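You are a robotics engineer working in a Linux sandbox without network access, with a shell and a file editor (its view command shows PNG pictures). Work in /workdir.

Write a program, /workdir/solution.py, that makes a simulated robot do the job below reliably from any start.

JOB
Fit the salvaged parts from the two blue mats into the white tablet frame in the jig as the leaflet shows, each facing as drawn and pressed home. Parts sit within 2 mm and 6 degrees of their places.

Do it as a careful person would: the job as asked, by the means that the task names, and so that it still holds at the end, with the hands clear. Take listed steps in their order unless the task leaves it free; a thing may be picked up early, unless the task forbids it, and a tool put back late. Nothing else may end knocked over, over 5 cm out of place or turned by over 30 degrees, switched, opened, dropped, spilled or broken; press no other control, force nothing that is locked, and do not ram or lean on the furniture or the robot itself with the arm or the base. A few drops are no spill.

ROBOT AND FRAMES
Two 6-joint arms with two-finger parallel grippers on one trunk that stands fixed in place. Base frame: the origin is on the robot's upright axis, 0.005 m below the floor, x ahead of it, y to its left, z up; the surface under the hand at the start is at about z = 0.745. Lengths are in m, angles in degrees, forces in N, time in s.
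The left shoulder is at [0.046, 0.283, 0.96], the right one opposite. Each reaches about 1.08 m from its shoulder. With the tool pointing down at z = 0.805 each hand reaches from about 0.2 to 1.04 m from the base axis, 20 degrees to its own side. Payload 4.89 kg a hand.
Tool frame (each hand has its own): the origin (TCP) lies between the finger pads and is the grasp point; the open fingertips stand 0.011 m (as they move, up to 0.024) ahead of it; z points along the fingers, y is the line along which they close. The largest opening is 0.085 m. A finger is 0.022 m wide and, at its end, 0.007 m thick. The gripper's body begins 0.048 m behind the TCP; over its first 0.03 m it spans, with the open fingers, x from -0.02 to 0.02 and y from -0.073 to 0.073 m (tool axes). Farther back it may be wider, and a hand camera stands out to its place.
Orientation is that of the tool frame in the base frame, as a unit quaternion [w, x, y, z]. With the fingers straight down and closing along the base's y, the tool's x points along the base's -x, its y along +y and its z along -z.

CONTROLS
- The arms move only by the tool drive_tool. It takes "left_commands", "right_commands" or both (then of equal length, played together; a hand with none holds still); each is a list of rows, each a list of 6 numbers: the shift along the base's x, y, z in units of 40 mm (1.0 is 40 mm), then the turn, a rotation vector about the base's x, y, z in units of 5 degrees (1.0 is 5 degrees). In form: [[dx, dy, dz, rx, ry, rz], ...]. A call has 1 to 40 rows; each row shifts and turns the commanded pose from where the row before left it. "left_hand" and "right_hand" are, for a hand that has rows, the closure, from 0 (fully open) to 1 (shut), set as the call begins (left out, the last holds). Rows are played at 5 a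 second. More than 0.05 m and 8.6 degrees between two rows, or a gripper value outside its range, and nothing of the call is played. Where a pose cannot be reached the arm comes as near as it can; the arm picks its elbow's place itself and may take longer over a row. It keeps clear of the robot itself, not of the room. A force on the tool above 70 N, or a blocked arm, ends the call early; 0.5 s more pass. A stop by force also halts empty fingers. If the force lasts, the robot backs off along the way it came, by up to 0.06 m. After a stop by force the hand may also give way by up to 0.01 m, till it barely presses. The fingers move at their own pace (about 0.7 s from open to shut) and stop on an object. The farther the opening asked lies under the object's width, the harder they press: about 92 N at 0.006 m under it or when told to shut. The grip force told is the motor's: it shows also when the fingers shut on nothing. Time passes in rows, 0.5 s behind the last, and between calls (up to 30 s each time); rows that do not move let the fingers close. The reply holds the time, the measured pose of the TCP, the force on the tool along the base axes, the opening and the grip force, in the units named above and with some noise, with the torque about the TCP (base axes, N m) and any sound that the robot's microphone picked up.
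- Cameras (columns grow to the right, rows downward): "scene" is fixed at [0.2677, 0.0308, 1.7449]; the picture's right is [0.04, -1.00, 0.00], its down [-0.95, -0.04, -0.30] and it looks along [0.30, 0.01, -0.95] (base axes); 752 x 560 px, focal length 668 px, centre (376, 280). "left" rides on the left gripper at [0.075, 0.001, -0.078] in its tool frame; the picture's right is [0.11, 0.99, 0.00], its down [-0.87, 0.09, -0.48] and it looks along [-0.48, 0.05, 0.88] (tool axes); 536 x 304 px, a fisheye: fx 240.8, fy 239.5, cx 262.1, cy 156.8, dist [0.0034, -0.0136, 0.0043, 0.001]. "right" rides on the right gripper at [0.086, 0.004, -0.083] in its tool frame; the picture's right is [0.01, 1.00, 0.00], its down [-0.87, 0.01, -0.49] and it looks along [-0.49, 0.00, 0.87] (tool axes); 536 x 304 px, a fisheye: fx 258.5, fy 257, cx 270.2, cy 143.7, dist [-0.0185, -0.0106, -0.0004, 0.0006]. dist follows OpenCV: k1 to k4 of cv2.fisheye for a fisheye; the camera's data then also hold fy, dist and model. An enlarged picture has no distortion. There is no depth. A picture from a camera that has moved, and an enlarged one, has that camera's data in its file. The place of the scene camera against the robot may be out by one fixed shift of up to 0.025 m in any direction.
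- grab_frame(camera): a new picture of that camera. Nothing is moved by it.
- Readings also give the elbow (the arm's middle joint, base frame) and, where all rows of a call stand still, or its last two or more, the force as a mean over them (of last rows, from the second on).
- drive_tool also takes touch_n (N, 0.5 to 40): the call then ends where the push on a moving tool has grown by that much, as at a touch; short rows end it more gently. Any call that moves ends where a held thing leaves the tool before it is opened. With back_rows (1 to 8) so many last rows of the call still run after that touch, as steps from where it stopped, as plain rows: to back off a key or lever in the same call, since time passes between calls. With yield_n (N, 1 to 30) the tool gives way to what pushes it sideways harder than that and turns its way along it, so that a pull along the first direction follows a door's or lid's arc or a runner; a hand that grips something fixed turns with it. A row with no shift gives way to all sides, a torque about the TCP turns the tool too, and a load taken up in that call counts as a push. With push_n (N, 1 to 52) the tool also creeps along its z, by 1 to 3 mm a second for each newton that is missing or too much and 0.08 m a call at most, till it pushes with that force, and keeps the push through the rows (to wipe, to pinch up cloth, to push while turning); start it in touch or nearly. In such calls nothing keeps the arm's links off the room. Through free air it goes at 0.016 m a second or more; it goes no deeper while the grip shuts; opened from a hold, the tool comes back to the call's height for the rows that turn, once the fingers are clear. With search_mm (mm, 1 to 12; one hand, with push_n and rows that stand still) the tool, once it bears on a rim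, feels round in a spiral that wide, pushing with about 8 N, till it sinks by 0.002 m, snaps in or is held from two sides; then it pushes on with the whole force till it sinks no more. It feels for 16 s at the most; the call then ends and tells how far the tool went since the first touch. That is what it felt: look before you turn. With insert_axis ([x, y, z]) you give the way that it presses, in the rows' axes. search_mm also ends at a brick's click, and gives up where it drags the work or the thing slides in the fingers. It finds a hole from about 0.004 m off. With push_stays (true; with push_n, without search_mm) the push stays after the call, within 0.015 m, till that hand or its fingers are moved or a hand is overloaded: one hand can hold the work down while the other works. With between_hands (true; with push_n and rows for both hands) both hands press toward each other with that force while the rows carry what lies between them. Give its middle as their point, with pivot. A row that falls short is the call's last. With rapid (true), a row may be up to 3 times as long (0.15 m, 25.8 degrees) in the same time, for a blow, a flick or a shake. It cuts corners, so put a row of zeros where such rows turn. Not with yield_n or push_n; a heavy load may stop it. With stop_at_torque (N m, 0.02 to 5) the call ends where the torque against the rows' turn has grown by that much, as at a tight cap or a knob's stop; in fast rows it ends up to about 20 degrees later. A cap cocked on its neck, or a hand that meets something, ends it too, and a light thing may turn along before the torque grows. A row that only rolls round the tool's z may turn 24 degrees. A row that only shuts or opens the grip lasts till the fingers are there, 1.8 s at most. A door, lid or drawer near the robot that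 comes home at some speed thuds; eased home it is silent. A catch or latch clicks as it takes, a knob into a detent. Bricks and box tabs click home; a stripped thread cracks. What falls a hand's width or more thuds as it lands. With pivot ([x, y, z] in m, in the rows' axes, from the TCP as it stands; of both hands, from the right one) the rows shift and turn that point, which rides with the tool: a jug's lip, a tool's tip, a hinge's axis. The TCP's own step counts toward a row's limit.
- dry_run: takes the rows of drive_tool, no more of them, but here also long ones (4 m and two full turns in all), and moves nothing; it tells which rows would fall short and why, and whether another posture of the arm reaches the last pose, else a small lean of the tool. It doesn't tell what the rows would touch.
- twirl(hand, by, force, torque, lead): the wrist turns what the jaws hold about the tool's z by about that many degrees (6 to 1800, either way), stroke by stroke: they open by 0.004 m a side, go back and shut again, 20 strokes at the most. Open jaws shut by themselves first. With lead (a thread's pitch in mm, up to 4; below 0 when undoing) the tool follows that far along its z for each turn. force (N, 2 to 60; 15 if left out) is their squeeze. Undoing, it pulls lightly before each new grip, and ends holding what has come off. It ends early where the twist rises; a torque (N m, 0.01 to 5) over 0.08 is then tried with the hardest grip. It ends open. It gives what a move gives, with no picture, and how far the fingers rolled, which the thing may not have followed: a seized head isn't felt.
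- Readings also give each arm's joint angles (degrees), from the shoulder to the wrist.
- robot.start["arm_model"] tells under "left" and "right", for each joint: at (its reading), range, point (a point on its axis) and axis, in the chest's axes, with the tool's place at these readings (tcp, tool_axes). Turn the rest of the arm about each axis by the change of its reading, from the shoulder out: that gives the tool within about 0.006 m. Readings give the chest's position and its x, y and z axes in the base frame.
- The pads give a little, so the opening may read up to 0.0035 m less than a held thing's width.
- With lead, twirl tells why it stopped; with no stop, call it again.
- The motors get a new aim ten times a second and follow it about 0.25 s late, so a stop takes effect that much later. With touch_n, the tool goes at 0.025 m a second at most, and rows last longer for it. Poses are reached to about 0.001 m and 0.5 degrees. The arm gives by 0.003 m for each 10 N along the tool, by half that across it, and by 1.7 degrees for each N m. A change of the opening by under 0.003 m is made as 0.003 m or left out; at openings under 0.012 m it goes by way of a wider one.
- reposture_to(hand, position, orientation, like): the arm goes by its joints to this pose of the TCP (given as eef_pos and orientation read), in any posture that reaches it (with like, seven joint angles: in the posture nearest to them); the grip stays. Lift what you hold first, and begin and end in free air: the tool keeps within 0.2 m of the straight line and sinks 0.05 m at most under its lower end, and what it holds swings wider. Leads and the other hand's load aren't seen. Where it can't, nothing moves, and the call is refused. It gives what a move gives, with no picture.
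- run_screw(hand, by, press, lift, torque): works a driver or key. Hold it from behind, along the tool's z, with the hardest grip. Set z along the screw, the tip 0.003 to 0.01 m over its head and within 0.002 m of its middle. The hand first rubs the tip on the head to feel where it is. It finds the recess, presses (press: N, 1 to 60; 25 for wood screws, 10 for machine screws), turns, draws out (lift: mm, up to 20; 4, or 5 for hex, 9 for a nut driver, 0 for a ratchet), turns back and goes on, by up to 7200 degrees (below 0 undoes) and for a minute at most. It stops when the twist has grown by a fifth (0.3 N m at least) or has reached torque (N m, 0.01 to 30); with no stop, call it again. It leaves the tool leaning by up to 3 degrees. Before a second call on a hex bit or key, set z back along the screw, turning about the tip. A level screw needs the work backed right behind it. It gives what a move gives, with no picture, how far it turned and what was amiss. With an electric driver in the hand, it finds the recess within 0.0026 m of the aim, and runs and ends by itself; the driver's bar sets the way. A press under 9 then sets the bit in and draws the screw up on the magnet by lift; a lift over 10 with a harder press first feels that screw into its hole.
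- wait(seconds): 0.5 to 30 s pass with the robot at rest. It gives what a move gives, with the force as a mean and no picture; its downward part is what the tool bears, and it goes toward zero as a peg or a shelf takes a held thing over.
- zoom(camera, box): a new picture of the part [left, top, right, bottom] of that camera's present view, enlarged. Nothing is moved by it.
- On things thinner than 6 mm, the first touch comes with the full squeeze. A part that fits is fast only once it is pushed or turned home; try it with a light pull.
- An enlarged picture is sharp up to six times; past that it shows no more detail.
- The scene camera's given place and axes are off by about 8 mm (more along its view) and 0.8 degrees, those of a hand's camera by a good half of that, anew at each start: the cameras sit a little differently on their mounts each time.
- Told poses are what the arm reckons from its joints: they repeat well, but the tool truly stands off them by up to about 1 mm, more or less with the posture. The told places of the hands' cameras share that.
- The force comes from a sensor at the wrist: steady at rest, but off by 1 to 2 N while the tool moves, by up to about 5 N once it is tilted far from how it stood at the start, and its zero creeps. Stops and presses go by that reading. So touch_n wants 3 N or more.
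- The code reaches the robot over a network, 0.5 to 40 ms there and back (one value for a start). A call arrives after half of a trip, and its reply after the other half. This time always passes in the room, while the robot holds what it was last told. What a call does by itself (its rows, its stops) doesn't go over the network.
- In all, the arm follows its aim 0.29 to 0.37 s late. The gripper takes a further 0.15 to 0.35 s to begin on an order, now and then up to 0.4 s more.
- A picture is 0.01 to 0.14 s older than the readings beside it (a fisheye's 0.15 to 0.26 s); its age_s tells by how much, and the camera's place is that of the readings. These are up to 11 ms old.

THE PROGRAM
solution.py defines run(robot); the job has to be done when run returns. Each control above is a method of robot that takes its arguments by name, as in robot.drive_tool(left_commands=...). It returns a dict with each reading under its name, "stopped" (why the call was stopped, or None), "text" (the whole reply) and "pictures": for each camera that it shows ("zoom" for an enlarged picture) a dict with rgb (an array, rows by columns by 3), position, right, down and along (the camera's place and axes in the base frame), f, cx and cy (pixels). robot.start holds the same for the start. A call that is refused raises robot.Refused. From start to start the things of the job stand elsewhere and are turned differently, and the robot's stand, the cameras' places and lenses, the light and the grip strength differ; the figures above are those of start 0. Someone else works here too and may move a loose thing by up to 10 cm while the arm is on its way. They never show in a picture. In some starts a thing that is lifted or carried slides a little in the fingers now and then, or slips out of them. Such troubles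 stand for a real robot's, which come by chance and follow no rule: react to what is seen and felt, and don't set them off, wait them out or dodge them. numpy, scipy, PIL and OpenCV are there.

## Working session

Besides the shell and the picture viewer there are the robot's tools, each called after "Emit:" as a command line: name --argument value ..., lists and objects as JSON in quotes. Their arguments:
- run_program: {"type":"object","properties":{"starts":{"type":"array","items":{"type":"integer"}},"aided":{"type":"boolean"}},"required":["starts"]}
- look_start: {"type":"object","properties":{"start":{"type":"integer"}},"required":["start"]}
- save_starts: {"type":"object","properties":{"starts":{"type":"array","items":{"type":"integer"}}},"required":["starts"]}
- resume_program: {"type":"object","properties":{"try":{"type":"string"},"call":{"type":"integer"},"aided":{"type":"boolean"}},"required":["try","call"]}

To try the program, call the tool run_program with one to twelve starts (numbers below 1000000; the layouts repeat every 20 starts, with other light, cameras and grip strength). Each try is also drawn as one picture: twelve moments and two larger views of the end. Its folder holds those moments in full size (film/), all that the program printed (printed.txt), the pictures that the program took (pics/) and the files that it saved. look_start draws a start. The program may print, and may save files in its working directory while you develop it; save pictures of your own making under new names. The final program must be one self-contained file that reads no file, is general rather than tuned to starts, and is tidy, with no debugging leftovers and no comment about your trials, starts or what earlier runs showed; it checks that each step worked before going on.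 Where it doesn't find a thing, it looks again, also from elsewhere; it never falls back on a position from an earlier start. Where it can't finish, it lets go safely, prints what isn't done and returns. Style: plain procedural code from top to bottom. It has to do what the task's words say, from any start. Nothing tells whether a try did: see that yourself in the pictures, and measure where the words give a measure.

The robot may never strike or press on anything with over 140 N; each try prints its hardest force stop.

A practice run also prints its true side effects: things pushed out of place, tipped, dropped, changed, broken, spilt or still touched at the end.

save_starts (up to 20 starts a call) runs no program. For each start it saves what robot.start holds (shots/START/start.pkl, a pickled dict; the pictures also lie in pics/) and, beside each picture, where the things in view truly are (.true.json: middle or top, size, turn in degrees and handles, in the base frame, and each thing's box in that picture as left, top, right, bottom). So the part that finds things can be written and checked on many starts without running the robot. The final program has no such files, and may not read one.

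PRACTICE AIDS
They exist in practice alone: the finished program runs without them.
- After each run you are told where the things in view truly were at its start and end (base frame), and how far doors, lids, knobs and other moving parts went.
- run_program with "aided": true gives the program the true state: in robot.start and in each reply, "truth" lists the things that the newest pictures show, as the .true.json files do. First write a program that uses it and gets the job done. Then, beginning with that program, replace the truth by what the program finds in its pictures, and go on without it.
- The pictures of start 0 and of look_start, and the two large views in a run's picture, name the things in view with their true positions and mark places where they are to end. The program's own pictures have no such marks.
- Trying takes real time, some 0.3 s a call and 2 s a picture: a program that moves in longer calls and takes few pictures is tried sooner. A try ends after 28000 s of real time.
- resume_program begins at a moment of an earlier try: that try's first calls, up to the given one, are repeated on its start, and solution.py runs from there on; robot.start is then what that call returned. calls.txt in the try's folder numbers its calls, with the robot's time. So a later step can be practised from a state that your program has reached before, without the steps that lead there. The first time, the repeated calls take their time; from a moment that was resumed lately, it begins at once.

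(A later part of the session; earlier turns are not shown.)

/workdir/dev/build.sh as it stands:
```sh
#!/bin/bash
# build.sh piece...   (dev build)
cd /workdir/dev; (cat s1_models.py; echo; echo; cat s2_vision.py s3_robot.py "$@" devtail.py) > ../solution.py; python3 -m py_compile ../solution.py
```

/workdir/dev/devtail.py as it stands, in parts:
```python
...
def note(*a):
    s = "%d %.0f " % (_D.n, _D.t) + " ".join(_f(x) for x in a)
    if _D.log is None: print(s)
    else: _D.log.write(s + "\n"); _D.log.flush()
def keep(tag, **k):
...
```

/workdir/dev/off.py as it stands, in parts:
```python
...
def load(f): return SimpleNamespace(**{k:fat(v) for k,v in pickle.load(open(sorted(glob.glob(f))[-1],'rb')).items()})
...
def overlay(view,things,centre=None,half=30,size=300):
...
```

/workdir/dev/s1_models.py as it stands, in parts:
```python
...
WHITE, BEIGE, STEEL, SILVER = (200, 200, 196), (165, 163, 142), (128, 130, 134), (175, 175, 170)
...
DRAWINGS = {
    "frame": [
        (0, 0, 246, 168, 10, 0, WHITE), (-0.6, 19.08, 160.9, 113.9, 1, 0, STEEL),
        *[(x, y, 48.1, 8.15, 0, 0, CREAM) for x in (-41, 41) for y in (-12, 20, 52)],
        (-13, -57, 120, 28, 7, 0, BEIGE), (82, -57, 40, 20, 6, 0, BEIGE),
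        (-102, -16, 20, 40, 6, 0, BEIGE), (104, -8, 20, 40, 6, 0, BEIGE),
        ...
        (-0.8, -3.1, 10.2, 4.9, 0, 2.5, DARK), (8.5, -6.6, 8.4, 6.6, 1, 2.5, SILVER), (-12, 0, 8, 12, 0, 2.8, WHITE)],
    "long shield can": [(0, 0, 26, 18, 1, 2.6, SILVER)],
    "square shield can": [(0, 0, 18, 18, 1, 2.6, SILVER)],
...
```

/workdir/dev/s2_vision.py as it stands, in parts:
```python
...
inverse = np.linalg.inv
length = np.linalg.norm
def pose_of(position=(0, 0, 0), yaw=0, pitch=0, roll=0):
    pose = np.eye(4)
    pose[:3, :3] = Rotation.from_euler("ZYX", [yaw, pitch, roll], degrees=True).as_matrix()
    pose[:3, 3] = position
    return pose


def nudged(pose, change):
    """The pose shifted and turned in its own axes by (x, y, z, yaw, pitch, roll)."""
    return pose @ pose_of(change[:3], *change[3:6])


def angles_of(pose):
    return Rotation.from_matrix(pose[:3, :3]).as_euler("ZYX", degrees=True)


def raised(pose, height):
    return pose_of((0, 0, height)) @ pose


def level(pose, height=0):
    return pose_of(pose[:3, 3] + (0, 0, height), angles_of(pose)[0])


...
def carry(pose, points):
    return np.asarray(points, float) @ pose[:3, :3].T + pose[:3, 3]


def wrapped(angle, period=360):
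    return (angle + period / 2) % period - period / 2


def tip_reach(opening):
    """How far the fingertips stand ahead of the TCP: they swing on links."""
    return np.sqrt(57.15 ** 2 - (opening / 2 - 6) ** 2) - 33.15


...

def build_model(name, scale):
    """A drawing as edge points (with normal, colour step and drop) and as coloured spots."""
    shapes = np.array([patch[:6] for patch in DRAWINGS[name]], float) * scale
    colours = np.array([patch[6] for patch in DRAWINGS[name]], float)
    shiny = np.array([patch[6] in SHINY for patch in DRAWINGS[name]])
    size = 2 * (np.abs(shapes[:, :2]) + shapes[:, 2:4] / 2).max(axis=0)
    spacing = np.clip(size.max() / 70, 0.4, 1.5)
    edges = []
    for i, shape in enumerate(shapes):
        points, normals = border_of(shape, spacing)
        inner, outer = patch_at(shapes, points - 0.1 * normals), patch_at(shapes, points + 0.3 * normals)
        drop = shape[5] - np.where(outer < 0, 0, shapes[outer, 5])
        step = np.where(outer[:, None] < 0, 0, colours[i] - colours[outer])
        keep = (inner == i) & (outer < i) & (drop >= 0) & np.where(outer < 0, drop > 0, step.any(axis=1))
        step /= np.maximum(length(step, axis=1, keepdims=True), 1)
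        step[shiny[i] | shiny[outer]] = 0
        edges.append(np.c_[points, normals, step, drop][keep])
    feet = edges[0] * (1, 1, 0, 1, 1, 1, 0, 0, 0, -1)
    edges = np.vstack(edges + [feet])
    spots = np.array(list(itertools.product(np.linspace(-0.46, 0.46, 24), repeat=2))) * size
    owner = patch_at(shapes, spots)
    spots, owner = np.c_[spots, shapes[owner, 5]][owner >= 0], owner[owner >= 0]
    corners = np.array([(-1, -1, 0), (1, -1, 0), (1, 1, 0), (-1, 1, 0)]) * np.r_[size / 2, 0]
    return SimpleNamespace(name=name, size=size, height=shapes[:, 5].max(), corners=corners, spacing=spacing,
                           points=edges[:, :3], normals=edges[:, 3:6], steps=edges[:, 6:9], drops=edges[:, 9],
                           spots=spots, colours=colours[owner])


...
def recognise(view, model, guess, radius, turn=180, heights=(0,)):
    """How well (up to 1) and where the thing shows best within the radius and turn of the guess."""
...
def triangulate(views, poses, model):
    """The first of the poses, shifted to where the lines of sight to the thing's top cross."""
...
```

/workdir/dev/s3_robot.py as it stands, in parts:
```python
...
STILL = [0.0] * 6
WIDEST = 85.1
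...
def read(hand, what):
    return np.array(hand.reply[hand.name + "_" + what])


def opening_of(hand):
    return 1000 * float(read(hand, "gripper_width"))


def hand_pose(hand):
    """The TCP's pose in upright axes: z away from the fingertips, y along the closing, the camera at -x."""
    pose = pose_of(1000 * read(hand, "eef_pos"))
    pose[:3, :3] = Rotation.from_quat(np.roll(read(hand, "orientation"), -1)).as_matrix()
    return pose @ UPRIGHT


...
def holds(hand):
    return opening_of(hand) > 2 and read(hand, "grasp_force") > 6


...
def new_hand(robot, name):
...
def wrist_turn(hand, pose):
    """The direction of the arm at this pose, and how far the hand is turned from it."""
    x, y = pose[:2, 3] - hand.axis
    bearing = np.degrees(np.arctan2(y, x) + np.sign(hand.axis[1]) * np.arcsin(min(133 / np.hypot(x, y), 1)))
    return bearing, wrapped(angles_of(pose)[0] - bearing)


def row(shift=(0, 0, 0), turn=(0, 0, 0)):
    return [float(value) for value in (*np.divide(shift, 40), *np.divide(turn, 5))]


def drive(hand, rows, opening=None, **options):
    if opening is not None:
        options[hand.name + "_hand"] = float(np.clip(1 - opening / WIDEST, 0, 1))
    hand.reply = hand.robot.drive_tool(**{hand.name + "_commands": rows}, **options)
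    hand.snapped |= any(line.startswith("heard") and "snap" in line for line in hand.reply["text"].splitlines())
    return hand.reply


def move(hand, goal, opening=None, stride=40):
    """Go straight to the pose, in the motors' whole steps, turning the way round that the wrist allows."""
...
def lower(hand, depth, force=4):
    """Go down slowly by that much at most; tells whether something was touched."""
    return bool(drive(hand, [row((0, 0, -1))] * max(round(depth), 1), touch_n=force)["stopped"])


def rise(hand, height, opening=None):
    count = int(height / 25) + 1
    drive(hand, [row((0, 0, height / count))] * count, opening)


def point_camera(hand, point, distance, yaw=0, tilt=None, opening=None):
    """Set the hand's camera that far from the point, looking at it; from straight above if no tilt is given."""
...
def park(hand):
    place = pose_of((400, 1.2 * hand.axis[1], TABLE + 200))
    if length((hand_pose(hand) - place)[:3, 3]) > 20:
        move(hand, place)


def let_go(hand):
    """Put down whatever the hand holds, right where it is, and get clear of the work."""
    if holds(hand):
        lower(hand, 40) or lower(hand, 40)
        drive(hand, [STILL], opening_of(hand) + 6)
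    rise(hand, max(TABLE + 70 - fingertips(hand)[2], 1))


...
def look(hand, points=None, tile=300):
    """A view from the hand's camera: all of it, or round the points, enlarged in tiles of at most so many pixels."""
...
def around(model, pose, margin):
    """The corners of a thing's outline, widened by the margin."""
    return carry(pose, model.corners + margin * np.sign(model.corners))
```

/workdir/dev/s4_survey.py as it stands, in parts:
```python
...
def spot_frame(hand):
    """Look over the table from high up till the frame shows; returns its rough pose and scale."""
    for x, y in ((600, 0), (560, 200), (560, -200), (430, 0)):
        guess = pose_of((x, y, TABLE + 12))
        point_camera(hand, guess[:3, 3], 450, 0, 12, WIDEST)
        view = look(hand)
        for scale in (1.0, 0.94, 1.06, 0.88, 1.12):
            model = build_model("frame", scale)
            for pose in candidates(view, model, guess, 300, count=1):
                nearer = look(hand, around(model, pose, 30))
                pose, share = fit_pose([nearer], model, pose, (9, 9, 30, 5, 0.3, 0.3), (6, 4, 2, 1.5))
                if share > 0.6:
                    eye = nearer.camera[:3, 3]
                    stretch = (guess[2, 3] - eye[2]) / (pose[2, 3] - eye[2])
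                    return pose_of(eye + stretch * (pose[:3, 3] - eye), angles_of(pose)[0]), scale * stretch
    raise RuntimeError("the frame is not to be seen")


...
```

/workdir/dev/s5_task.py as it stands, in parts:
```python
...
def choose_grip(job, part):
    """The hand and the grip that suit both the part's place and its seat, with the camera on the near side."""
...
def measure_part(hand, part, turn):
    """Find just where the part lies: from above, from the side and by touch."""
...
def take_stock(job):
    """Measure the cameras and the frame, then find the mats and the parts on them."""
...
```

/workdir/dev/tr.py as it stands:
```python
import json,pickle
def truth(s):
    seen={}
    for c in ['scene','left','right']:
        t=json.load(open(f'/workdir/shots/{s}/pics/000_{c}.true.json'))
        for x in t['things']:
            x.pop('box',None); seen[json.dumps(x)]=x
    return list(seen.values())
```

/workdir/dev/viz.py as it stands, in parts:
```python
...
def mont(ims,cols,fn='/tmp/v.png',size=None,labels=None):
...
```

View /tmp/v.png

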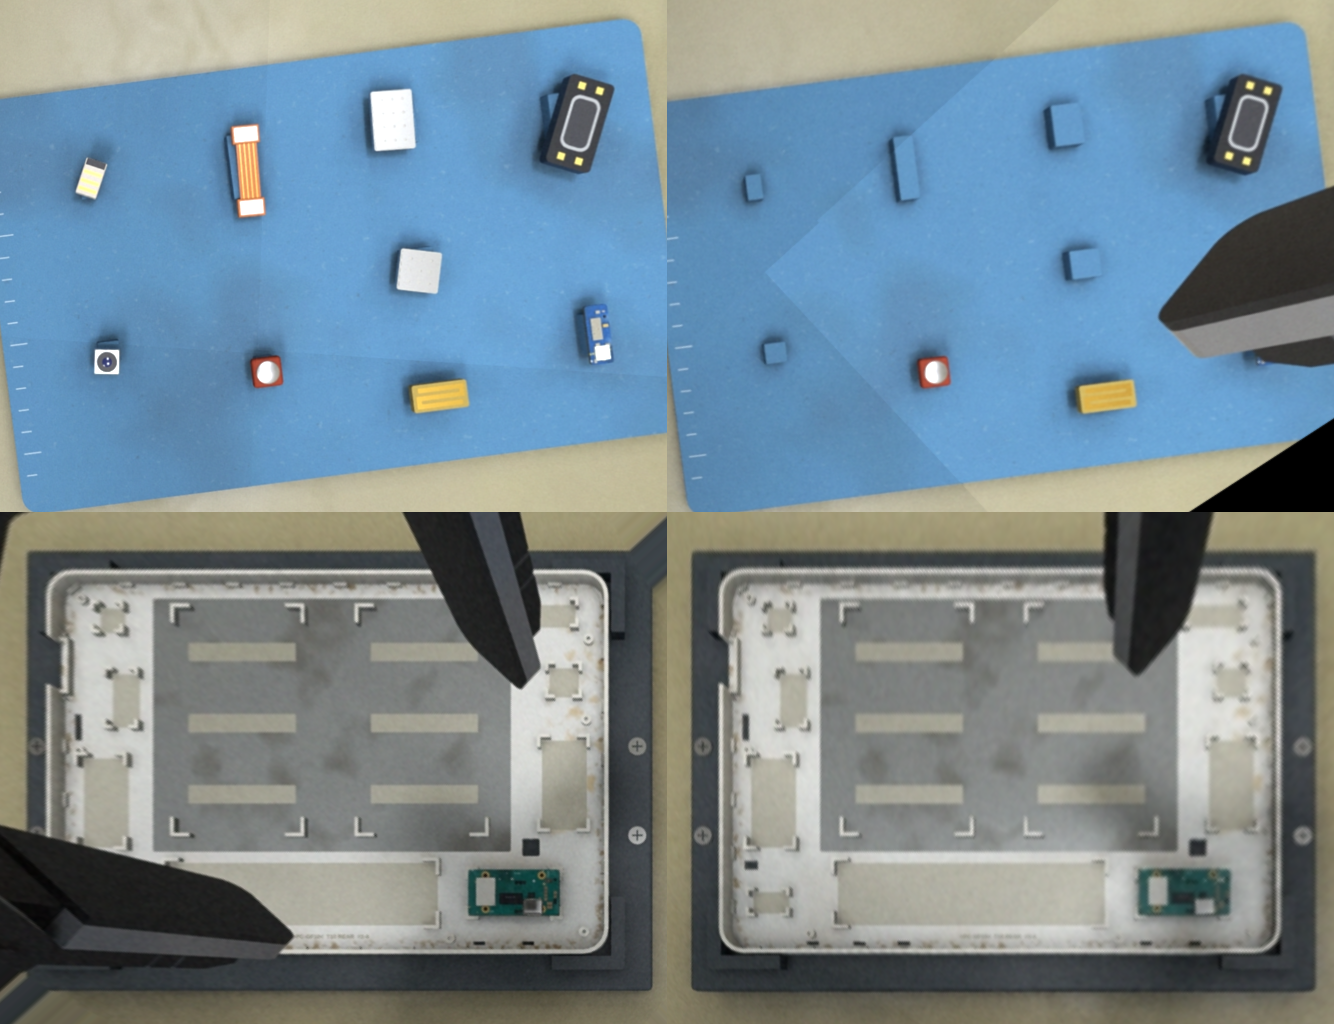

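```bash
cd /workdir/dev && cp s5_task.py old/s5_v1.py && python3 - <<'E'
p='s1_models.py';s=open(p).read()
s=s.replace('''    "long shield can": [(0, 0, 26, 18, 1, 2.6, SILVER)],''','''    "long shield can": [(0, 0, 26, 18, 1, 2.6, SILVER)],''')
s+='''TOP, SIDE, BACK = range(3)


def faces_of(name):
    """Drawings of a part with its top up, on its side (the top toward +y) and on its back."""
    drawing = DRAWINGS[name]
    _, _, width, depth, _, body, colour = drawing[0]
    short, long = sorted((width, depth))
    height = max(patch[5] for patch in drawing)
    if long > 60:
        return [drawing]
    return [drawing, [(0, (body - height) / 2, long, body, 0, short, colour)], [(0, 0, long, short, 1, height, colour)]]
'''
open(p,'w').write(s)
p='s2_vision.py';s=open(p).read()
s=s.replace('def build_model(name, scale):','def build_model(drawing, scale):').replace('for patch in DRAWINGS[name]]','for patch in drawing]').replace('SimpleNamespace(name=name, size','SimpleNamespace(size')
open(p,'w').write(s)
p='s4_survey.py';s=open(p).read()
s=s.replace('build_model("frame", ','build_model(DRAWINGS["frame"], ')
open(p,'w').write(s)
p='s5_task.py';s=open(p).read()
s=s.replace('build_model("frame", ','build_model(DRAWINGS["frame"], ').replace('build_model(name, ','build_model(DRAWINGS[name], ')
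open(p,'w').write(s)
E
cat > x7.py <<'E'

def tr(hand, part):
    key = {"charging board": "teal", "narrow board": "narrow", "square shield can": "square", "long shield can": "long"}.get(part.name, part.name.split()[0])
    ts = [t for t in hand.robot.grab_frame(camera=hand.name)["truth"] if key in t["name"] and "centre" in t]
    t = min(ts, key=lambda t: length(np.array(t["centre"]) * 1000 - hand_pose(hand)[:3, 3]))
    return t

def corner_grip(place, turn, lean):
    return pose_of(place, turn, lean) @ pose_of((11 if lean < 0 else -11, 0, 0))

def shift_part(job, hand, pose, model, grip, goal, ground=True, push=0):
    width = np.abs(grip[:2, 1]) @ model.size
    at = pose @ nudged(grip, (0, 0, tip_reach(width)))
    move(hand, raised(at, 30), width + 6)
    move(hand, raised(at, 12))
    lower(hand, hand_pose(hand)[2, 3] - at[2, 3] + 5 * ground)
    z = hand_pose(hand)[2, 3]
    if push: drive(hand, [STILL] * 3, push_n=push)
    drive(hand, [STILL], width - (3 if width > 12 else 1.7))
    note("  grip lean %.0f: dz %.1f rose %.1f w %.1f g %.0f" % (angles_of(grip)[1], z - at[2, 3], hand_pose(hand)[2, 3] - z, opening_of(hand) - width, read(hand, "grasp_force")), read(hand, "force"))
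    drive(hand, [row((0, 0, 3))] * 3)
    rise(hand, 20)
    if not holds(hand): raise RuntimeError("missed")
    end = goal @ inverse(pose) @ at
    move(hand, raised(end, 30), stride=20)
    move(hand, raised(end, 16))
    lower(hand, 22)
    note("  down dz %.1f" % (hand_pose(hand)[2, 3] - end[2, 3]), "corner", min(carry(inverse(job.frame) @ hand_pose(hand), (x, 0, -tip_reach(width)))[2] for x in (-11, 11)), read(hand, "wrist_torque"), read(hand, "joint angles"), holds(hand))
    drive(hand, [STILL], width + 6)
    rise(hand, 35)

def peek(job, hand, part, faces, face, guess, tag):
    point_camera(hand, guess[:3, 3], 175, 0, 20, WIDEST)
    a = look(hand, around(faces[face], guess, 30), 600)
    found = [recognise(a, m, guess, 25) for m in faces]
    p1 = found[face][1]
    t = tr(hand, part)
    move(hand, pose_of(p1[:3, 3] + (0, 0, 45)))
    b = look(hand, around(faces[face], p1, 25), 600)
    q2, p2 = recognise(b, faces[face], level(p1), 6, 4)
    pose = level(triangulate([a, b], [p1, p2], faces[face]))
    note(tag, "tilt", t["tilt"], [q for q, _ in found], q2, "err", (pose[:3, 3] + (0, 0, faces[face].height / 2) - np.array(t["centre"]) * 1000), "from guess", inverse(guess) @ pose)
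    keep(tag + " " + part.name, views=[a, b], pose=pose, truth=t, scale=job.scale, frame=job.frame)
    turned = angles_of(inverse(guess) @ pose)[0]
    if face: pose = nudged(pose, (0, 0, 0, wrapped(turned, 90 if part.period == 90 and face == BACK else 180) - turned))
    if length(pose[:2, 3] - np.array(t["centre"][:2]) * 1000) > 2: pose[:2, 3] = np.array(t["centre"][:2]) * 1000
    pose[2, 3] = job.frame[2, 3]
    return pose, t["tilt"]

def run(robot):
    job = SimpleNamespace(hands=[new_hand(robot, "left"), new_hand(robot, "right")], parts=[], troubles=(RuntimeError, robot.Refused))
    take_stock(job)
    for i in (0, 2, 4, 5, 6, 7, 8, 9, 10, 11, 3):
        part = job.parts[i]
        faces = [build_model(d, job.scale) for d in faces_of(part.name)]
        hand, grip = choose_grip(job, part)
        note("=====", part.name, hand.name)
        side = np.sign(hand.axis[1])
        place = carry(job.frame, (0, 15, 0))
        bay = pose_of(place, wrist_turn(hand, pose_of(place + (0, 250 * side, 0)))[0] + 90 + 90 * side)
        try:
            higher = measure_part(hand, part, wrapped(angles_of(part.pose @ grip)[0], 180) - angles_of(part.pose)[0])
            home = nudged(raised(part.pose, higher), (0, 0, 0, 90 * part.model.size.argmax()))
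            if home[0, 1] > 0: home = nudged(home, (0, 0, 0, 180))
            m = faces[BACK]
            shift_part(job, hand, home, m, pose_of((0, 0, m.height - part.depth), -90), bay, False)
            pose, tilt = bay, 0
            for k in range(5):
                flat = tilt < 45 or tilt > 135
                m = faces[BACK if flat else SIDE]
                w = m.size[1] / 2
                grip, turn = (corner_grip((0, w + 1.6 * (m.height - 3.2), 0), -90, -32), 97) if flat else (corner_grip((0, 0.7 - w, 0), -90, 0), 65)
                shift_part(job, hand, pose, m, grip, bay @ pose_of(roll=turn) @ pose_of((0, w, 0)))
                point_camera(hand, bay[:3, 3], 175, 0, 20, WIDEST)
                tilt = tr(hand, part)["tilt"]
                face = int(round(tilt / 90))
                pose, tilt = peek(job, hand, part, faces, face, bay, "face%d" % face)
                if face == TOP:
                    pose = nudged(pose, (0, 0, 0, 90 * part.model.size.argmax()))
                    if pose[:3, 0] @ bay[:3, 0] < 0: pose = nudged(pose, (0, 0, 0, 180))
                    if k: break
            m = faces[BACK if face != SIDE else SIDE]
            shift_part(job, hand, pose, m, pose_of((0, 0, 0), -90), bay)
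            shift_part(job, hand, bay, m, corner_grip((0, 0, 0), 90 + 90 * side, 25), bay)
            shift_part(job, hand, bay, m, corner_grip((0, 0, 0), -90, 25), home)
        except RuntimeError as e:
            note("ERR", e)
            let_go(hand)
            job.frame = nudged(job.frame, (0, 0, 0))
            t = tr(hand, part)
            c = np.array(t["centre"]) * 1000
            if length(c[:2] - place[:2]) < 30:
                move(hand, pose_of((c[0] + 30, c[1], job.frame[2, 3] + 50), 90), 0); lower(hand, 35)
                drive(hand, [row((-4, 0, 0))] * 16); rise(hand, 40)
    for hand in job.hands: park(hand)
E
./build.sh s4_survey.py s5_task.py x7.py
```

```text
(no output)
```

Emit:
run_program --starts '[3,9,14]' --aided true

```text
start 3: the program ran to its end; ended at 1804 s after 954 calls; force stops 0; side effects: none; picture: runs/021_start3/film.png
truly, at the start (base frame, m): flat tablet battery middle [0.548, 0.37, 0.753], turned 105.0 degrees; flat tablet battery middle [0.562, 0.274, 0.753], turned -81.0 degrees; black tablet speaker middle [0.382, 0.371, 0.754], turned -75.0 degrees; black tablet speaker middle [0.671, -0.186, 0.755], turned 12.0 degrees; green main board middle [0.459, 0.312, 0.753], turned -91.0 degrees; teal charging board middle [0.385, 0.313, 0.753], turned -163.0 degrees; long shield can middle [0.597, -0.181, 0.753], turned 90.0 degrees; square shield can middle [0.608, -0.241, 0.753], turned -93.0 degrees; orange flex link middle [0.531, -0.205, 0.754], turned -81.0 degrees; white headphone jack middle [0.465, -0.216, 0.755], turned -81.0 degrees; gold aerial block middle [0.622, -0.303, 0.754], turned 120.0 degrees; camera module middle [0.543, -0.288, 0.755], turned -74.0 degrees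; red buzzer motor middle [0.481, -0.287, 0.755], turned -93.0 degrees; narrow blue board middle [0.687, -0.271, 0.754], turned -81.0 degrees; grey side key middle [0.381, 0.252, 0.754], turned -65.0 degrees; green parts mat middle [0.578, -0.487, 0.746], turned -77.0 degrees
truly, at the end (base frame, m): flat tablet battery middle [0.548, 0.37, 0.753], turned 105.0 degrees; flat tablet battery middle [0.562, 0.274, 0.753], turned -81.0 degrees; black tablet speaker middle [0.382, 0.371, 0.754], turned -74.0 degrees; black tablet speaker middle [0.67, -0.186, 0.755], turned 12.0 degrees; green main board middle [0.459, 0.312, 0.753], turned -91.0 degrees; teal charging board middle [0.457, 0.206, 0.745], turned -118.0 degrees; long shield can middle [0.574, 0.01, 0.756], turned -11.0 degrees; square shield can middle [0.609, -0.241, 0.753], turned 87.0 degrees; orange flex link middle [0.528, 0.007, 0.756], turned -180.0 degrees; white headphone jack middle [0.465, -0.215, 0.755], turned -82.0 degrees; gold aerial block middle [0.548, 0.007, 0.759], turned 87.0 degrees; camera module middle [0.562, -0.013, 0.76], turned -161.0 degrees; red buzzer motor middle [0.485, -0.287, 0.751], turned -91.0 degrees; narrow blue board middle [0.685, -0.272, 0.754], turned -81.0 degrees; grey side key middle [0.548, 0.029, 0.757], turned 90.0 degrees; blue charging lead middle [0.431, 0.524, 0.743]

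start 9: the program ran to its end; ended at 1755 s after 925 calls; force stops 0; side effects: none; picture: runs/021_start9/film.png
truly, at the start (base frame, m): flat tablet battery middle [0.628, 0.412, 0.758], turned -113.0 degrees; flat tablet battery middle [0.615, 0.318, 0.758], turned -89.0 degrees; black tablet speaker middle [0.593, -0.194, 0.758], turned 41.0 degrees; black tablet speaker middle [0.433, 0.452, 0.758], turned -86.0 degrees; green main board middle [0.51, 0.378, 0.758], turned 55.0 degrees; teal charging board middle [0.426, 0.389, 0.757], turned -158.0 degrees; long shield can middle [0.527, -0.192, 0.756], turned -57.0 degrees; square shield can middle [0.529, -0.257, 0.756], turned -113.0 degrees; orange flex link middle [0.458, -0.213, 0.756], turned 96.0 degrees; white headphone jack middle [0.399, -0.224, 0.758], turned 119.0 degrees; gold aerial block middle [0.541, -0.318, 0.757], turned 114.0 degrees; camera module middle [0.47, -0.305, 0.758], turned 105.0 degrees; red buzzer motor middle [0.411, -0.301, 0.758], turned 104.0 degrees; narrow blue board middle [0.608, -0.297, 0.757], turned -87.0 degrees; grey side key middle [0.416, 0.328, 0.758], turned -97.0 degrees; blue parts mat middle [0.5, -0.261, 0.75], turned -82.0 degrees
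truly, at the end (base frame, m): flat tablet battery middle [0.628, 0.412, 0.758], turned -113.0 degrees; flat tablet battery middle [0.615, 0.318, 0.758], turned -89.0 degrees; black tablet speaker middle [0.593, -0.194, 0.758], turned 41.0 degrees; black tablet speaker middle [0.433, 0.452, 0.758], turned -85.0 degrees; green main board middle [0.51, 0.378, 0.758], turned 55.0 degrees; teal charging board middle [0.584, 0.022, 0.76], turned 27.0 degrees; long shield can middle [0.538, 0.058, 0.76], turned -163.0 degrees; square shield can middle [0.57, 0.103, 0.76], turned 110.0 degrees; orange flex link middle [0.458, -0.212, 0.756], turned 96.0 degrees; white headphone jack middle [0.404, -0.223, 0.753], turned 107.0 degrees; gold aerial block middle [0.543, 0.087, 0.76], turned -171.0 degrees; camera module middle [0.47, -0.305, 0.758], turned 105.0 degrees; red buzzer motor middle [0.412, -0.302, 0.758], turned 104.0 degrees; narrow blue board middle [0.514, 0.048, 0.763], turned -171.0 degrees; grey side key middle [0.417, 0.328, 0.758], turned -97.0 degrees; white battery middle [0.444, -0.481, 0.758], turned -96.0 degrees

start 14: the program ran to its end; ended at 1987 s after 1056 calls; force stops 0; side effects: none; picture: runs/021_start14/film.png
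truly, at the start (base frame, m): flat tablet battery middle [0.772, 0.464, 0.758], turned -120.0 degrees; flat tablet battery middle [0.758, 0.35, 0.758], turned 62.0 degrees; black tablet speaker middle [0.582, 0.504, 0.758], turned 101.0 degrees; black tablet speaker middle [0.571, 0.439, 0.758], turned 108.0 degrees; green main board middle [0.657, 0.423, 0.758], turned -83.0 degrees; teal charging board middle [0.819, -0.172, 0.757], turned 83.0 degrees; long shield can middle [0.743, -0.174, 0.756], turned 112.0 degrees; square shield can middle [0.742, -0.234, 0.756], turned 107.0 degrees; orange flex link middle [0.676, -0.187, 0.756], turned -84.0 degrees; white headphone jack middle [0.604, -0.186, 0.758], turned 93.0 degrees; gold aerial block middle [0.751, -0.294, 0.757], turned -86.0 degrees; camera module middle [0.676, -0.277, 0.758], turned -99.0 degrees; red buzzer motor middle [0.612, -0.264, 0.758], turned 82.0 degrees; narrow blue board middle [0.824, -0.271, 0.757], turned 90.0 degrees; grey side key middle [0.558, 0.371, 0.758], turned -99.0 degrees; blue parts mat middle [0.681, 0.418, 0.75], turned -99.0 degrees
truly, at the end (base frame, m): flat tablet battery middle [0.772, 0.464, 0.758], turned -120.0 degrees; flat tablet battery middle [0.758, 0.35, 0.758], turned 62.0 degrees; black tablet speaker middle [0.582, 0.504, 0.758], turned 101.0 degrees; black tablet speaker middle [0.572, 0.441, 0.758], turned 108.0 degrees; green main board middle [0.657, 0.423, 0.758], turned -83.0 degrees; teal charging board middle [0.818, -0.172, 0.757], turned 82.0 degrees; long shield can middle [0.674, 0.069, 0.76], turned 10.0 degrees; square shield can middle [0.742, -0.234, 0.756], turned 108.0 degrees; orange flex link middle [0.643, 0.093, 0.76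], turned 162.0 degrees; white headphone jack middle [0.604, -0.186, 0.758], turned 93.0 degrees; gold aerial block middle [0.751, -0.293, 0.757], turned -86.0 degrees; camera module middle [0.676, -0.276, 0.758], turned -10.0 degrees; red buzzer motor middle [0.613, -0.264, 0.758], turned 81.0 degrees; narrow blue board middle [0.646, 0.07, 0.764], turned 6.0 degrees; grey side key middle [0.649, 0.187, 0.761], turned 123.0 degrees; blue charging lead middle [0.566, 0.645, 0.746]
```

```bash
cd /workdir/dev && cat > sm7.py <<'E'
import sys,re
for d in sys.argv[1:]:
    print(d); line=''
    for l in open(d+'/log.txt'):
        w=l.split()
        if len(w)<3: continue
        k=w[2]
        if k=='=====': print(line); line=w[0].rjust(4)+' '+w[3][:6].ljust(6)+' '+w[-1][0]+' '
        elif k=='grip': line+='G%s%s/%s/%s '%(w[4],w[6],w[8],w[12])
        elif k=='down': line+='D%s/%.1f '%(w[4],float(w[6]))
        elif k.startswith('face'): line+='[%s] '%w[4]
        elif k in('ERR','Traceback','real'): line+=' '.join(w[2:])[:90]+' '
    print(line)
E
python3 sm7.py ../runs/021_start{3,9,14}
```

```text
../runs/021_start3

  46 chargi l G0:0.3/0.2/18 D1.9/0.6 G-32:-0.5/1.0/18 D1.5/0.5 [0] G-32:-0.3/0.8/17 D2.0/0.9 [0] G0:-0.4/0.9/17 D0.7/0.7 G25:0.4/0.3/17 D0.7/0.7 G25:-0.4/1.0/16 ERR the left arm was stopped: stopped in row 16 (left hand): the held thing left the tool; 
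 133 square r G0:-0.3/0.6/17 D1.2/-0.0 G-32:0.0/0.4/17 D3.4/0.1 [0] G-32:-0.2/0.3/17 D3.5/0.0 [90] G0:-0.1/0.3/17 D-0.1/0.5 [180] G-32:-0.2/0.3/18 D3.5/0.0 [0] G0:0.0/0.3/17 D0.3/0.2 G25:-0.3/0.4/18 D0.3/0.3 G25:-0.3/0.3/18 D0.0/-2.6 
 257 flex   r G0:-0.2/0.0/17 D2.3/0.2 G-32:-0.6/0.7/17 D11.5/-0.0 [0] G-32:-0.7/1.1/17 D11.2/-0.2 [180] G-32:-0.6/0.7/17 D11.4/-0.1 [0] G0:-0.9/1.2/17 D0.2/0.2 G25:-0.0/0.2/18 D0.2/0.2 G25:-0.8/1.0/17 ERR the right arm was stopped: stopped in row 4 (right hand): the held thing left the tool 
 365 headph r G0:-0.6/0.0/17 D2.4/4.0 G-32:0.7/0.3/21 D7.1/-0.3 [0] G-32:0.1/0.2/17 D7.1/-0.2 [90] G0:2.8/0.3/17 D3.7/4.4 [163] G-32:-0.0/0.4/18 D7.3/-0.1 [0] G0:-0.0/0.3/17 D3.0/3.0 G25:-0.0/0.5/20 D0.5/0.5 G25:2.8/0.2/17 D-0.3/-2.5 
 490 side   l G0:0.7/0.0/17 D3.5/5.0 G-32:2.8/0.5/17 D12.8/0.4 [0] G-32:0.1/0.9/0 ERR missed 
 536 camera r G0:-0.0/0.2/19 D2.8/4.7 G-32:0.2/0.1/19 D4.6/-0.2 [180] G-32:3.0/0.1/0 ERR missed 
 585 aerial r G0:0.2/0.0/17 D3.3/2.9 G-32:2.0/0.7/0 ERR missed 
 616 buzzer r G0:0.2/0.0/12 D-0.0/0.9 G-32:0.1/0.2/13 D4.0/-0.2 [90] G0:0.2/0.2/12 D0.9/1.5 [180] G-32:0.1/0.2/10 D3.8/-0.1 [0] G0:0.2/0.2/12 D0.2/0.2 G25:0.2/0.2/13 D0.2/0.2 G25:-0.3/0.3/12 D2.8/0.0 
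 722 narrow r G0:-0.1/-0.1/18 D1.5/0.2 G-32:-0.3/0.5/17 D10.9/-0.2 [0] G-32:-0.4/0.4/17 D10.8/-0.4 [0] G0:-0.5/0.7/17 D0.1/0.1 G25:-0.1/0.2/22 D0.2/0.2 G25:-0.4/0.7/18 D-0.4/-2.5 
 811 speake l G0:0.3/0.0/17 ERR missed 
 828 long   r G0:-0.1/0.0/17 D1.7/0.3 G-32:-0.3/0.5/18 D3.3/-0.1 [90] G0:-0.4/0.6/18 D1.4/2.1 [180] G-32:-0.5/0.5/17 D3.3/-0.1 [90] G0:-0.4/0.6/17 D-0.0/0.6 [0] G0:-0.2/0.5/18 D0.1/0.1 G25:-0.2/0.4/18 D0.2/0.2 G25:-0.6/0.7/16 ERR missed real 1731.595 cpu 230.043 
../runs/021_start9

  46 chargi l G0:-0.6/0.1/21 D1.5/0.2 G-32:-0.6/0.9/20 D2.0/1.2 [0] G-32:-0.4/0.6/20 ERR the left arm was stopped: stopped in row 13 (left hand): the held thing left the tool; 
  93 square r G0:0.8/0.3/17 D1.6/0.4 G-32:0.1/0.3/20 ERR the right arm was stopped: stopped in row 9 (right hand): the held thing left the tool 
 121 flex   r G0:-0.5/0.0/16 D2.6/0.5 G-32:-0.4/0.8/17 D11.3/-0.1 [90] G0:-0.6/1.0/16 D-0.1/0.6 [180] G-32:-0.6/1.0/21 D11.6/0.1 [90] G0:-0.6/0.8/21 D0.6/1.2 [0] G0:-0.7/1.3/17 D0.4/0.4 G25:0.3/0.2/29 D0.3/0.3 G25:-0.7/1.1/17 D0.8/-3.0 
 246 headph l G0:0.0/-0.2/20 D0.4/1.9 G-32:0.1/0.2/20 D7.3/-0.0 [180] G-32:-0.1/0.3/21 D7.3/0.1 [0] G0:-0.1/0.3/16 D0.4/0.3 G25:0.1/0.2/21 D0.3/0.3 G25:-0.2/0.3/21 D-0.1/-3.3 
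 334 side   l G0:-0.4/0.4/17 D-0.1/1.6 G-32:-0.2/0.5/21 D12.4/-0.0 [90] G0:-0.2/0.4/16 D-0.2/0.4 [0] G0:-0.0/0.4/21 D0.2/0.2 G25:0.2/0.2/22 D0.3/0.3 G25:0.1/0.5/21 D-0.1/-3.0 
 419 camera r G0:-0.8/0.0/22 D1.0/2.9 G-32:0.1/0.1/24 D4.9/0.1 [180] G-32:0.3/0.1/20 D5.0/0.2 [0] G0:0.2/0.2/23 D0.3/0.3 G25:0.2/0.2/21 D0.4/0.4 G25:0.1/0.1/22 D0.4/-3.0 
 507 aerial r G0:-0.3/0.0/17 D0.8/0.4 G-32:-0.1/0.4/20 ERR the right arm was stopped: stopped in row 4 (right hand): the held thing left the tool 
 539 buzzer r G0:0.2/0.0/14 D0.4/1.4 G-32:0.0/0.2/15 D3.9/-0.0 [90] G0:0.2/0.3/15 D-0.5/0.2 [180] G-32:0.2/0.2/13 D4.2/0.3 [90] G0:0.2/0.2/16 D1.5/2.2 [0] G0:0.2/0.2/16 D0.4/0.4 G25:0.3/0.2/15 D0.5/0.5 G25:0.1/0.2/15 D0.1/-3.2 
 663 narrow r G0:0.0/1.0/17 D1.5/0.2 G-32:-0.1/0.5/17 D11.2/0.2 [180] G-32:-0.2/0.5/17 D11.1/0.1 [180] G-32:-0.2/0.6/20 D11.2/0.3 [90] G0:-0.3/0.6/0 ERR missed 
 749 speake l G0:0.2/0.0/16 D0.8/1.8 G-32:-0.7/1.2/20 D3.1/5.7 [90] G0:-0.9/1.1/21 D0.5/1.1 [180] G-32:-0.5/0.8/21 D1.5/4.0 [90] G0:-0.6/0.8/20 D0.8/1.4 [0] G0:-0.6/0.8/21 D0.0/0.0 G25:-0.0/0.3/16 D0.4/0.4 G25:-0.5/0.9/20 D-0.1/-2.7 
 874 long   r G0:0.0/0.0/16 D1.7/0.3 G-32:-0.3/0.5/20 D3.3/0.1 [0] G-32:-0.2/0.5/21 ERR the right arm was stopped: stopped in row 9 (right hand): the held thing left the tool real 1601.650 cpu 228.083 
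../runs/021_start14

  47 chargi r G0:-0.3/0.0/18 D1.3/0.1 G-32:-1.1/1.0/17 D1.7/2.1 [1] G-32:-1.0/0.6/18 D1.3/1.8 [1] G0:-0.8/1.0/17 D0.2/0.1 G25:-0.5/0.5/17 D0.1/0.1 G25:-1.1/1.2/18 D-0.0/-9.0 
 135 square r G0:-0.0/0.0/17 D1.0/-0.1 G-32:-0.6/0.4/15 D1.7/-0.3 [1] G-32:-0.7/0.4/17 D1.4/-0.4 [89] G0:-0.2/0.3/17 D-0.9/-0.2 [179] G-32:-0.4/0.3/15 D1.5/-0.3 [91] G0:-0.4/0.4/17 D0.3/0.9 [1] G0:0.0/0.4/18 D0.2/0.1 G25:-0.4/0.4/17 D0.1/0.1 G25:-0.4/0.4/18 D0.3/-8.7 
 277 flex   r G0:-0.8/0.1/16 D2.1/0.2 G-32:-0.9/0.9/17 D10.4/-0.3 [1] G-32:-0.9/0.9/17 ERR the right arm was stopped: stopped in row 9 (right hand): the held thing left the tool 
 327 headph r G0:0.5/0.0/16 D0.7/2.5 G-32:0.0/0.2/16 D5.9/-0.5 [179] G-32:-0.4/0.3/16 D6.1/-0.4 [1] G0:-0.1/0.4/17 D0.1/0.0 G25:-0.4/0.1/18 D-0.2/-0.2 G25:-0.2/0.3/16 D-0.1/-6.5 
 416 side   l G0:0.3/0.2/18 ERR the left arm was stopped: stopped in row 13 (left hand): the held thing left the tool; 
 430 camera r G0:0.2/0.1/16 D-0.2/2.0 G-32:-0.3/0.2/15 D3.4/-0.2 [89] G0:-0.3/0.3/17 D0.0/0.7 [179] G-32:-0.2/0.2/17 D3.4/-0.3 [1] G0:0.1/0.3/16 D0.3/0.1 G25:-0.1/0.1/18 D-0.1/-0.1 G25:-0.2/0.2/17 D0.4/-8.3 
 536 aerial r G0:-0.0/0.0/17 D0.4/0.1 G-32:-0.4/0.4/16 D6.5/-0.1 [179] G-32:-0.3/0.5/16 D6.3/-0.3 [90] G0:-0.2/0.5/17 D-0.0/0.7 [1] G0:-0.1/0.5/18 D0.4/0.2 G25:-0.3/0.4/16 D-0.1/-0.1 G25:-0.4/0.5/18 D0.4/-9.5 
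 642 buzzer r G0:-0.2/0.0/12 D-0.7/0.5 G-32:-0.1/0.2/11 D2.4/-0.4 [90] G0:0.2/-0.1/11 D0.8/1.5 [179] G-32:-0.2/0.2/7 D2.6/-0.2 [90] G0:0.2/0.2/10 D0.6/1.3 [1] G0:-0.1/0.5/11 D0.2/0.1 G25:-0.5/0.3/11 D-0.4/-0.4 G25:-0.0/-0.1/11 D0.5/-7.4 
 766 narrow r G0:0.0/0.0/18 D1.4/0.2 G-32:-0.3/0.5/17 D9.9/-0.3 [90] G0:-0.1/0.5/17 D0.8/1.5 [179] G-32:-0.3/0.6/18 D10.0/-0.2 [179] G-32:-0.3/0.5/17 D10.4/0.2 [179] G-32:-0.4/0.5/17 D10.2/-0.1 [90] G0:-0.3/0.8/18 D0.4/0.3 G25:-0.1/0.2/15 ERR missed 
 899 speake l G0:-0.4/0.0/16 D-0.7/0.6 G-32:-1.1/1.1/18 D1.2/5.7 [90] G0:-0.8/0.9/18 D0.4/1.1 [179] G-32:-1.1/1.2/16 D1.3/5.8 [90] G0:-0.7/1.0/18 D0.5/1.2 [1] G0:-0.8/1.0/18 D0.2/0.0 G25:-0.9/0.4/18 D-0.4/-0.4 G25:-1.0/0.5/17 D-0.0/1.1 
1024 long   r G0:-0.4/1.1/18 D1.4/0.0 G-32:-0.3/0.5/0 ERR missed real 1813.209 cpu 240.969 
```

```bash
cd /workdir/dev && cat > t10.py <<'E'
exec(open('off.py').read())
ims=[];lab=[]
for face in (1,2):
  for n in DRAWINGS:
    fs=sorted(glob.glob(f'../runs/021_start*/k*face{face}_'+n.replace(' ','_')+'*'))
    if not fs: continue
    d=load(fs[0]);m=build_model(faces_of(n)[face],d.scale)
    for v in d.views:
        ims.append(overlay(v,[(m,d.pose)],centre=np.array(d.truth['centre'])*1000,half=max(14,m.size.max()*0.65),size=170));lab.append(n[:10]+str(face))
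mont(ims,8,labels=lab)
E
python3 t10.py
```

```text
(no output)
```

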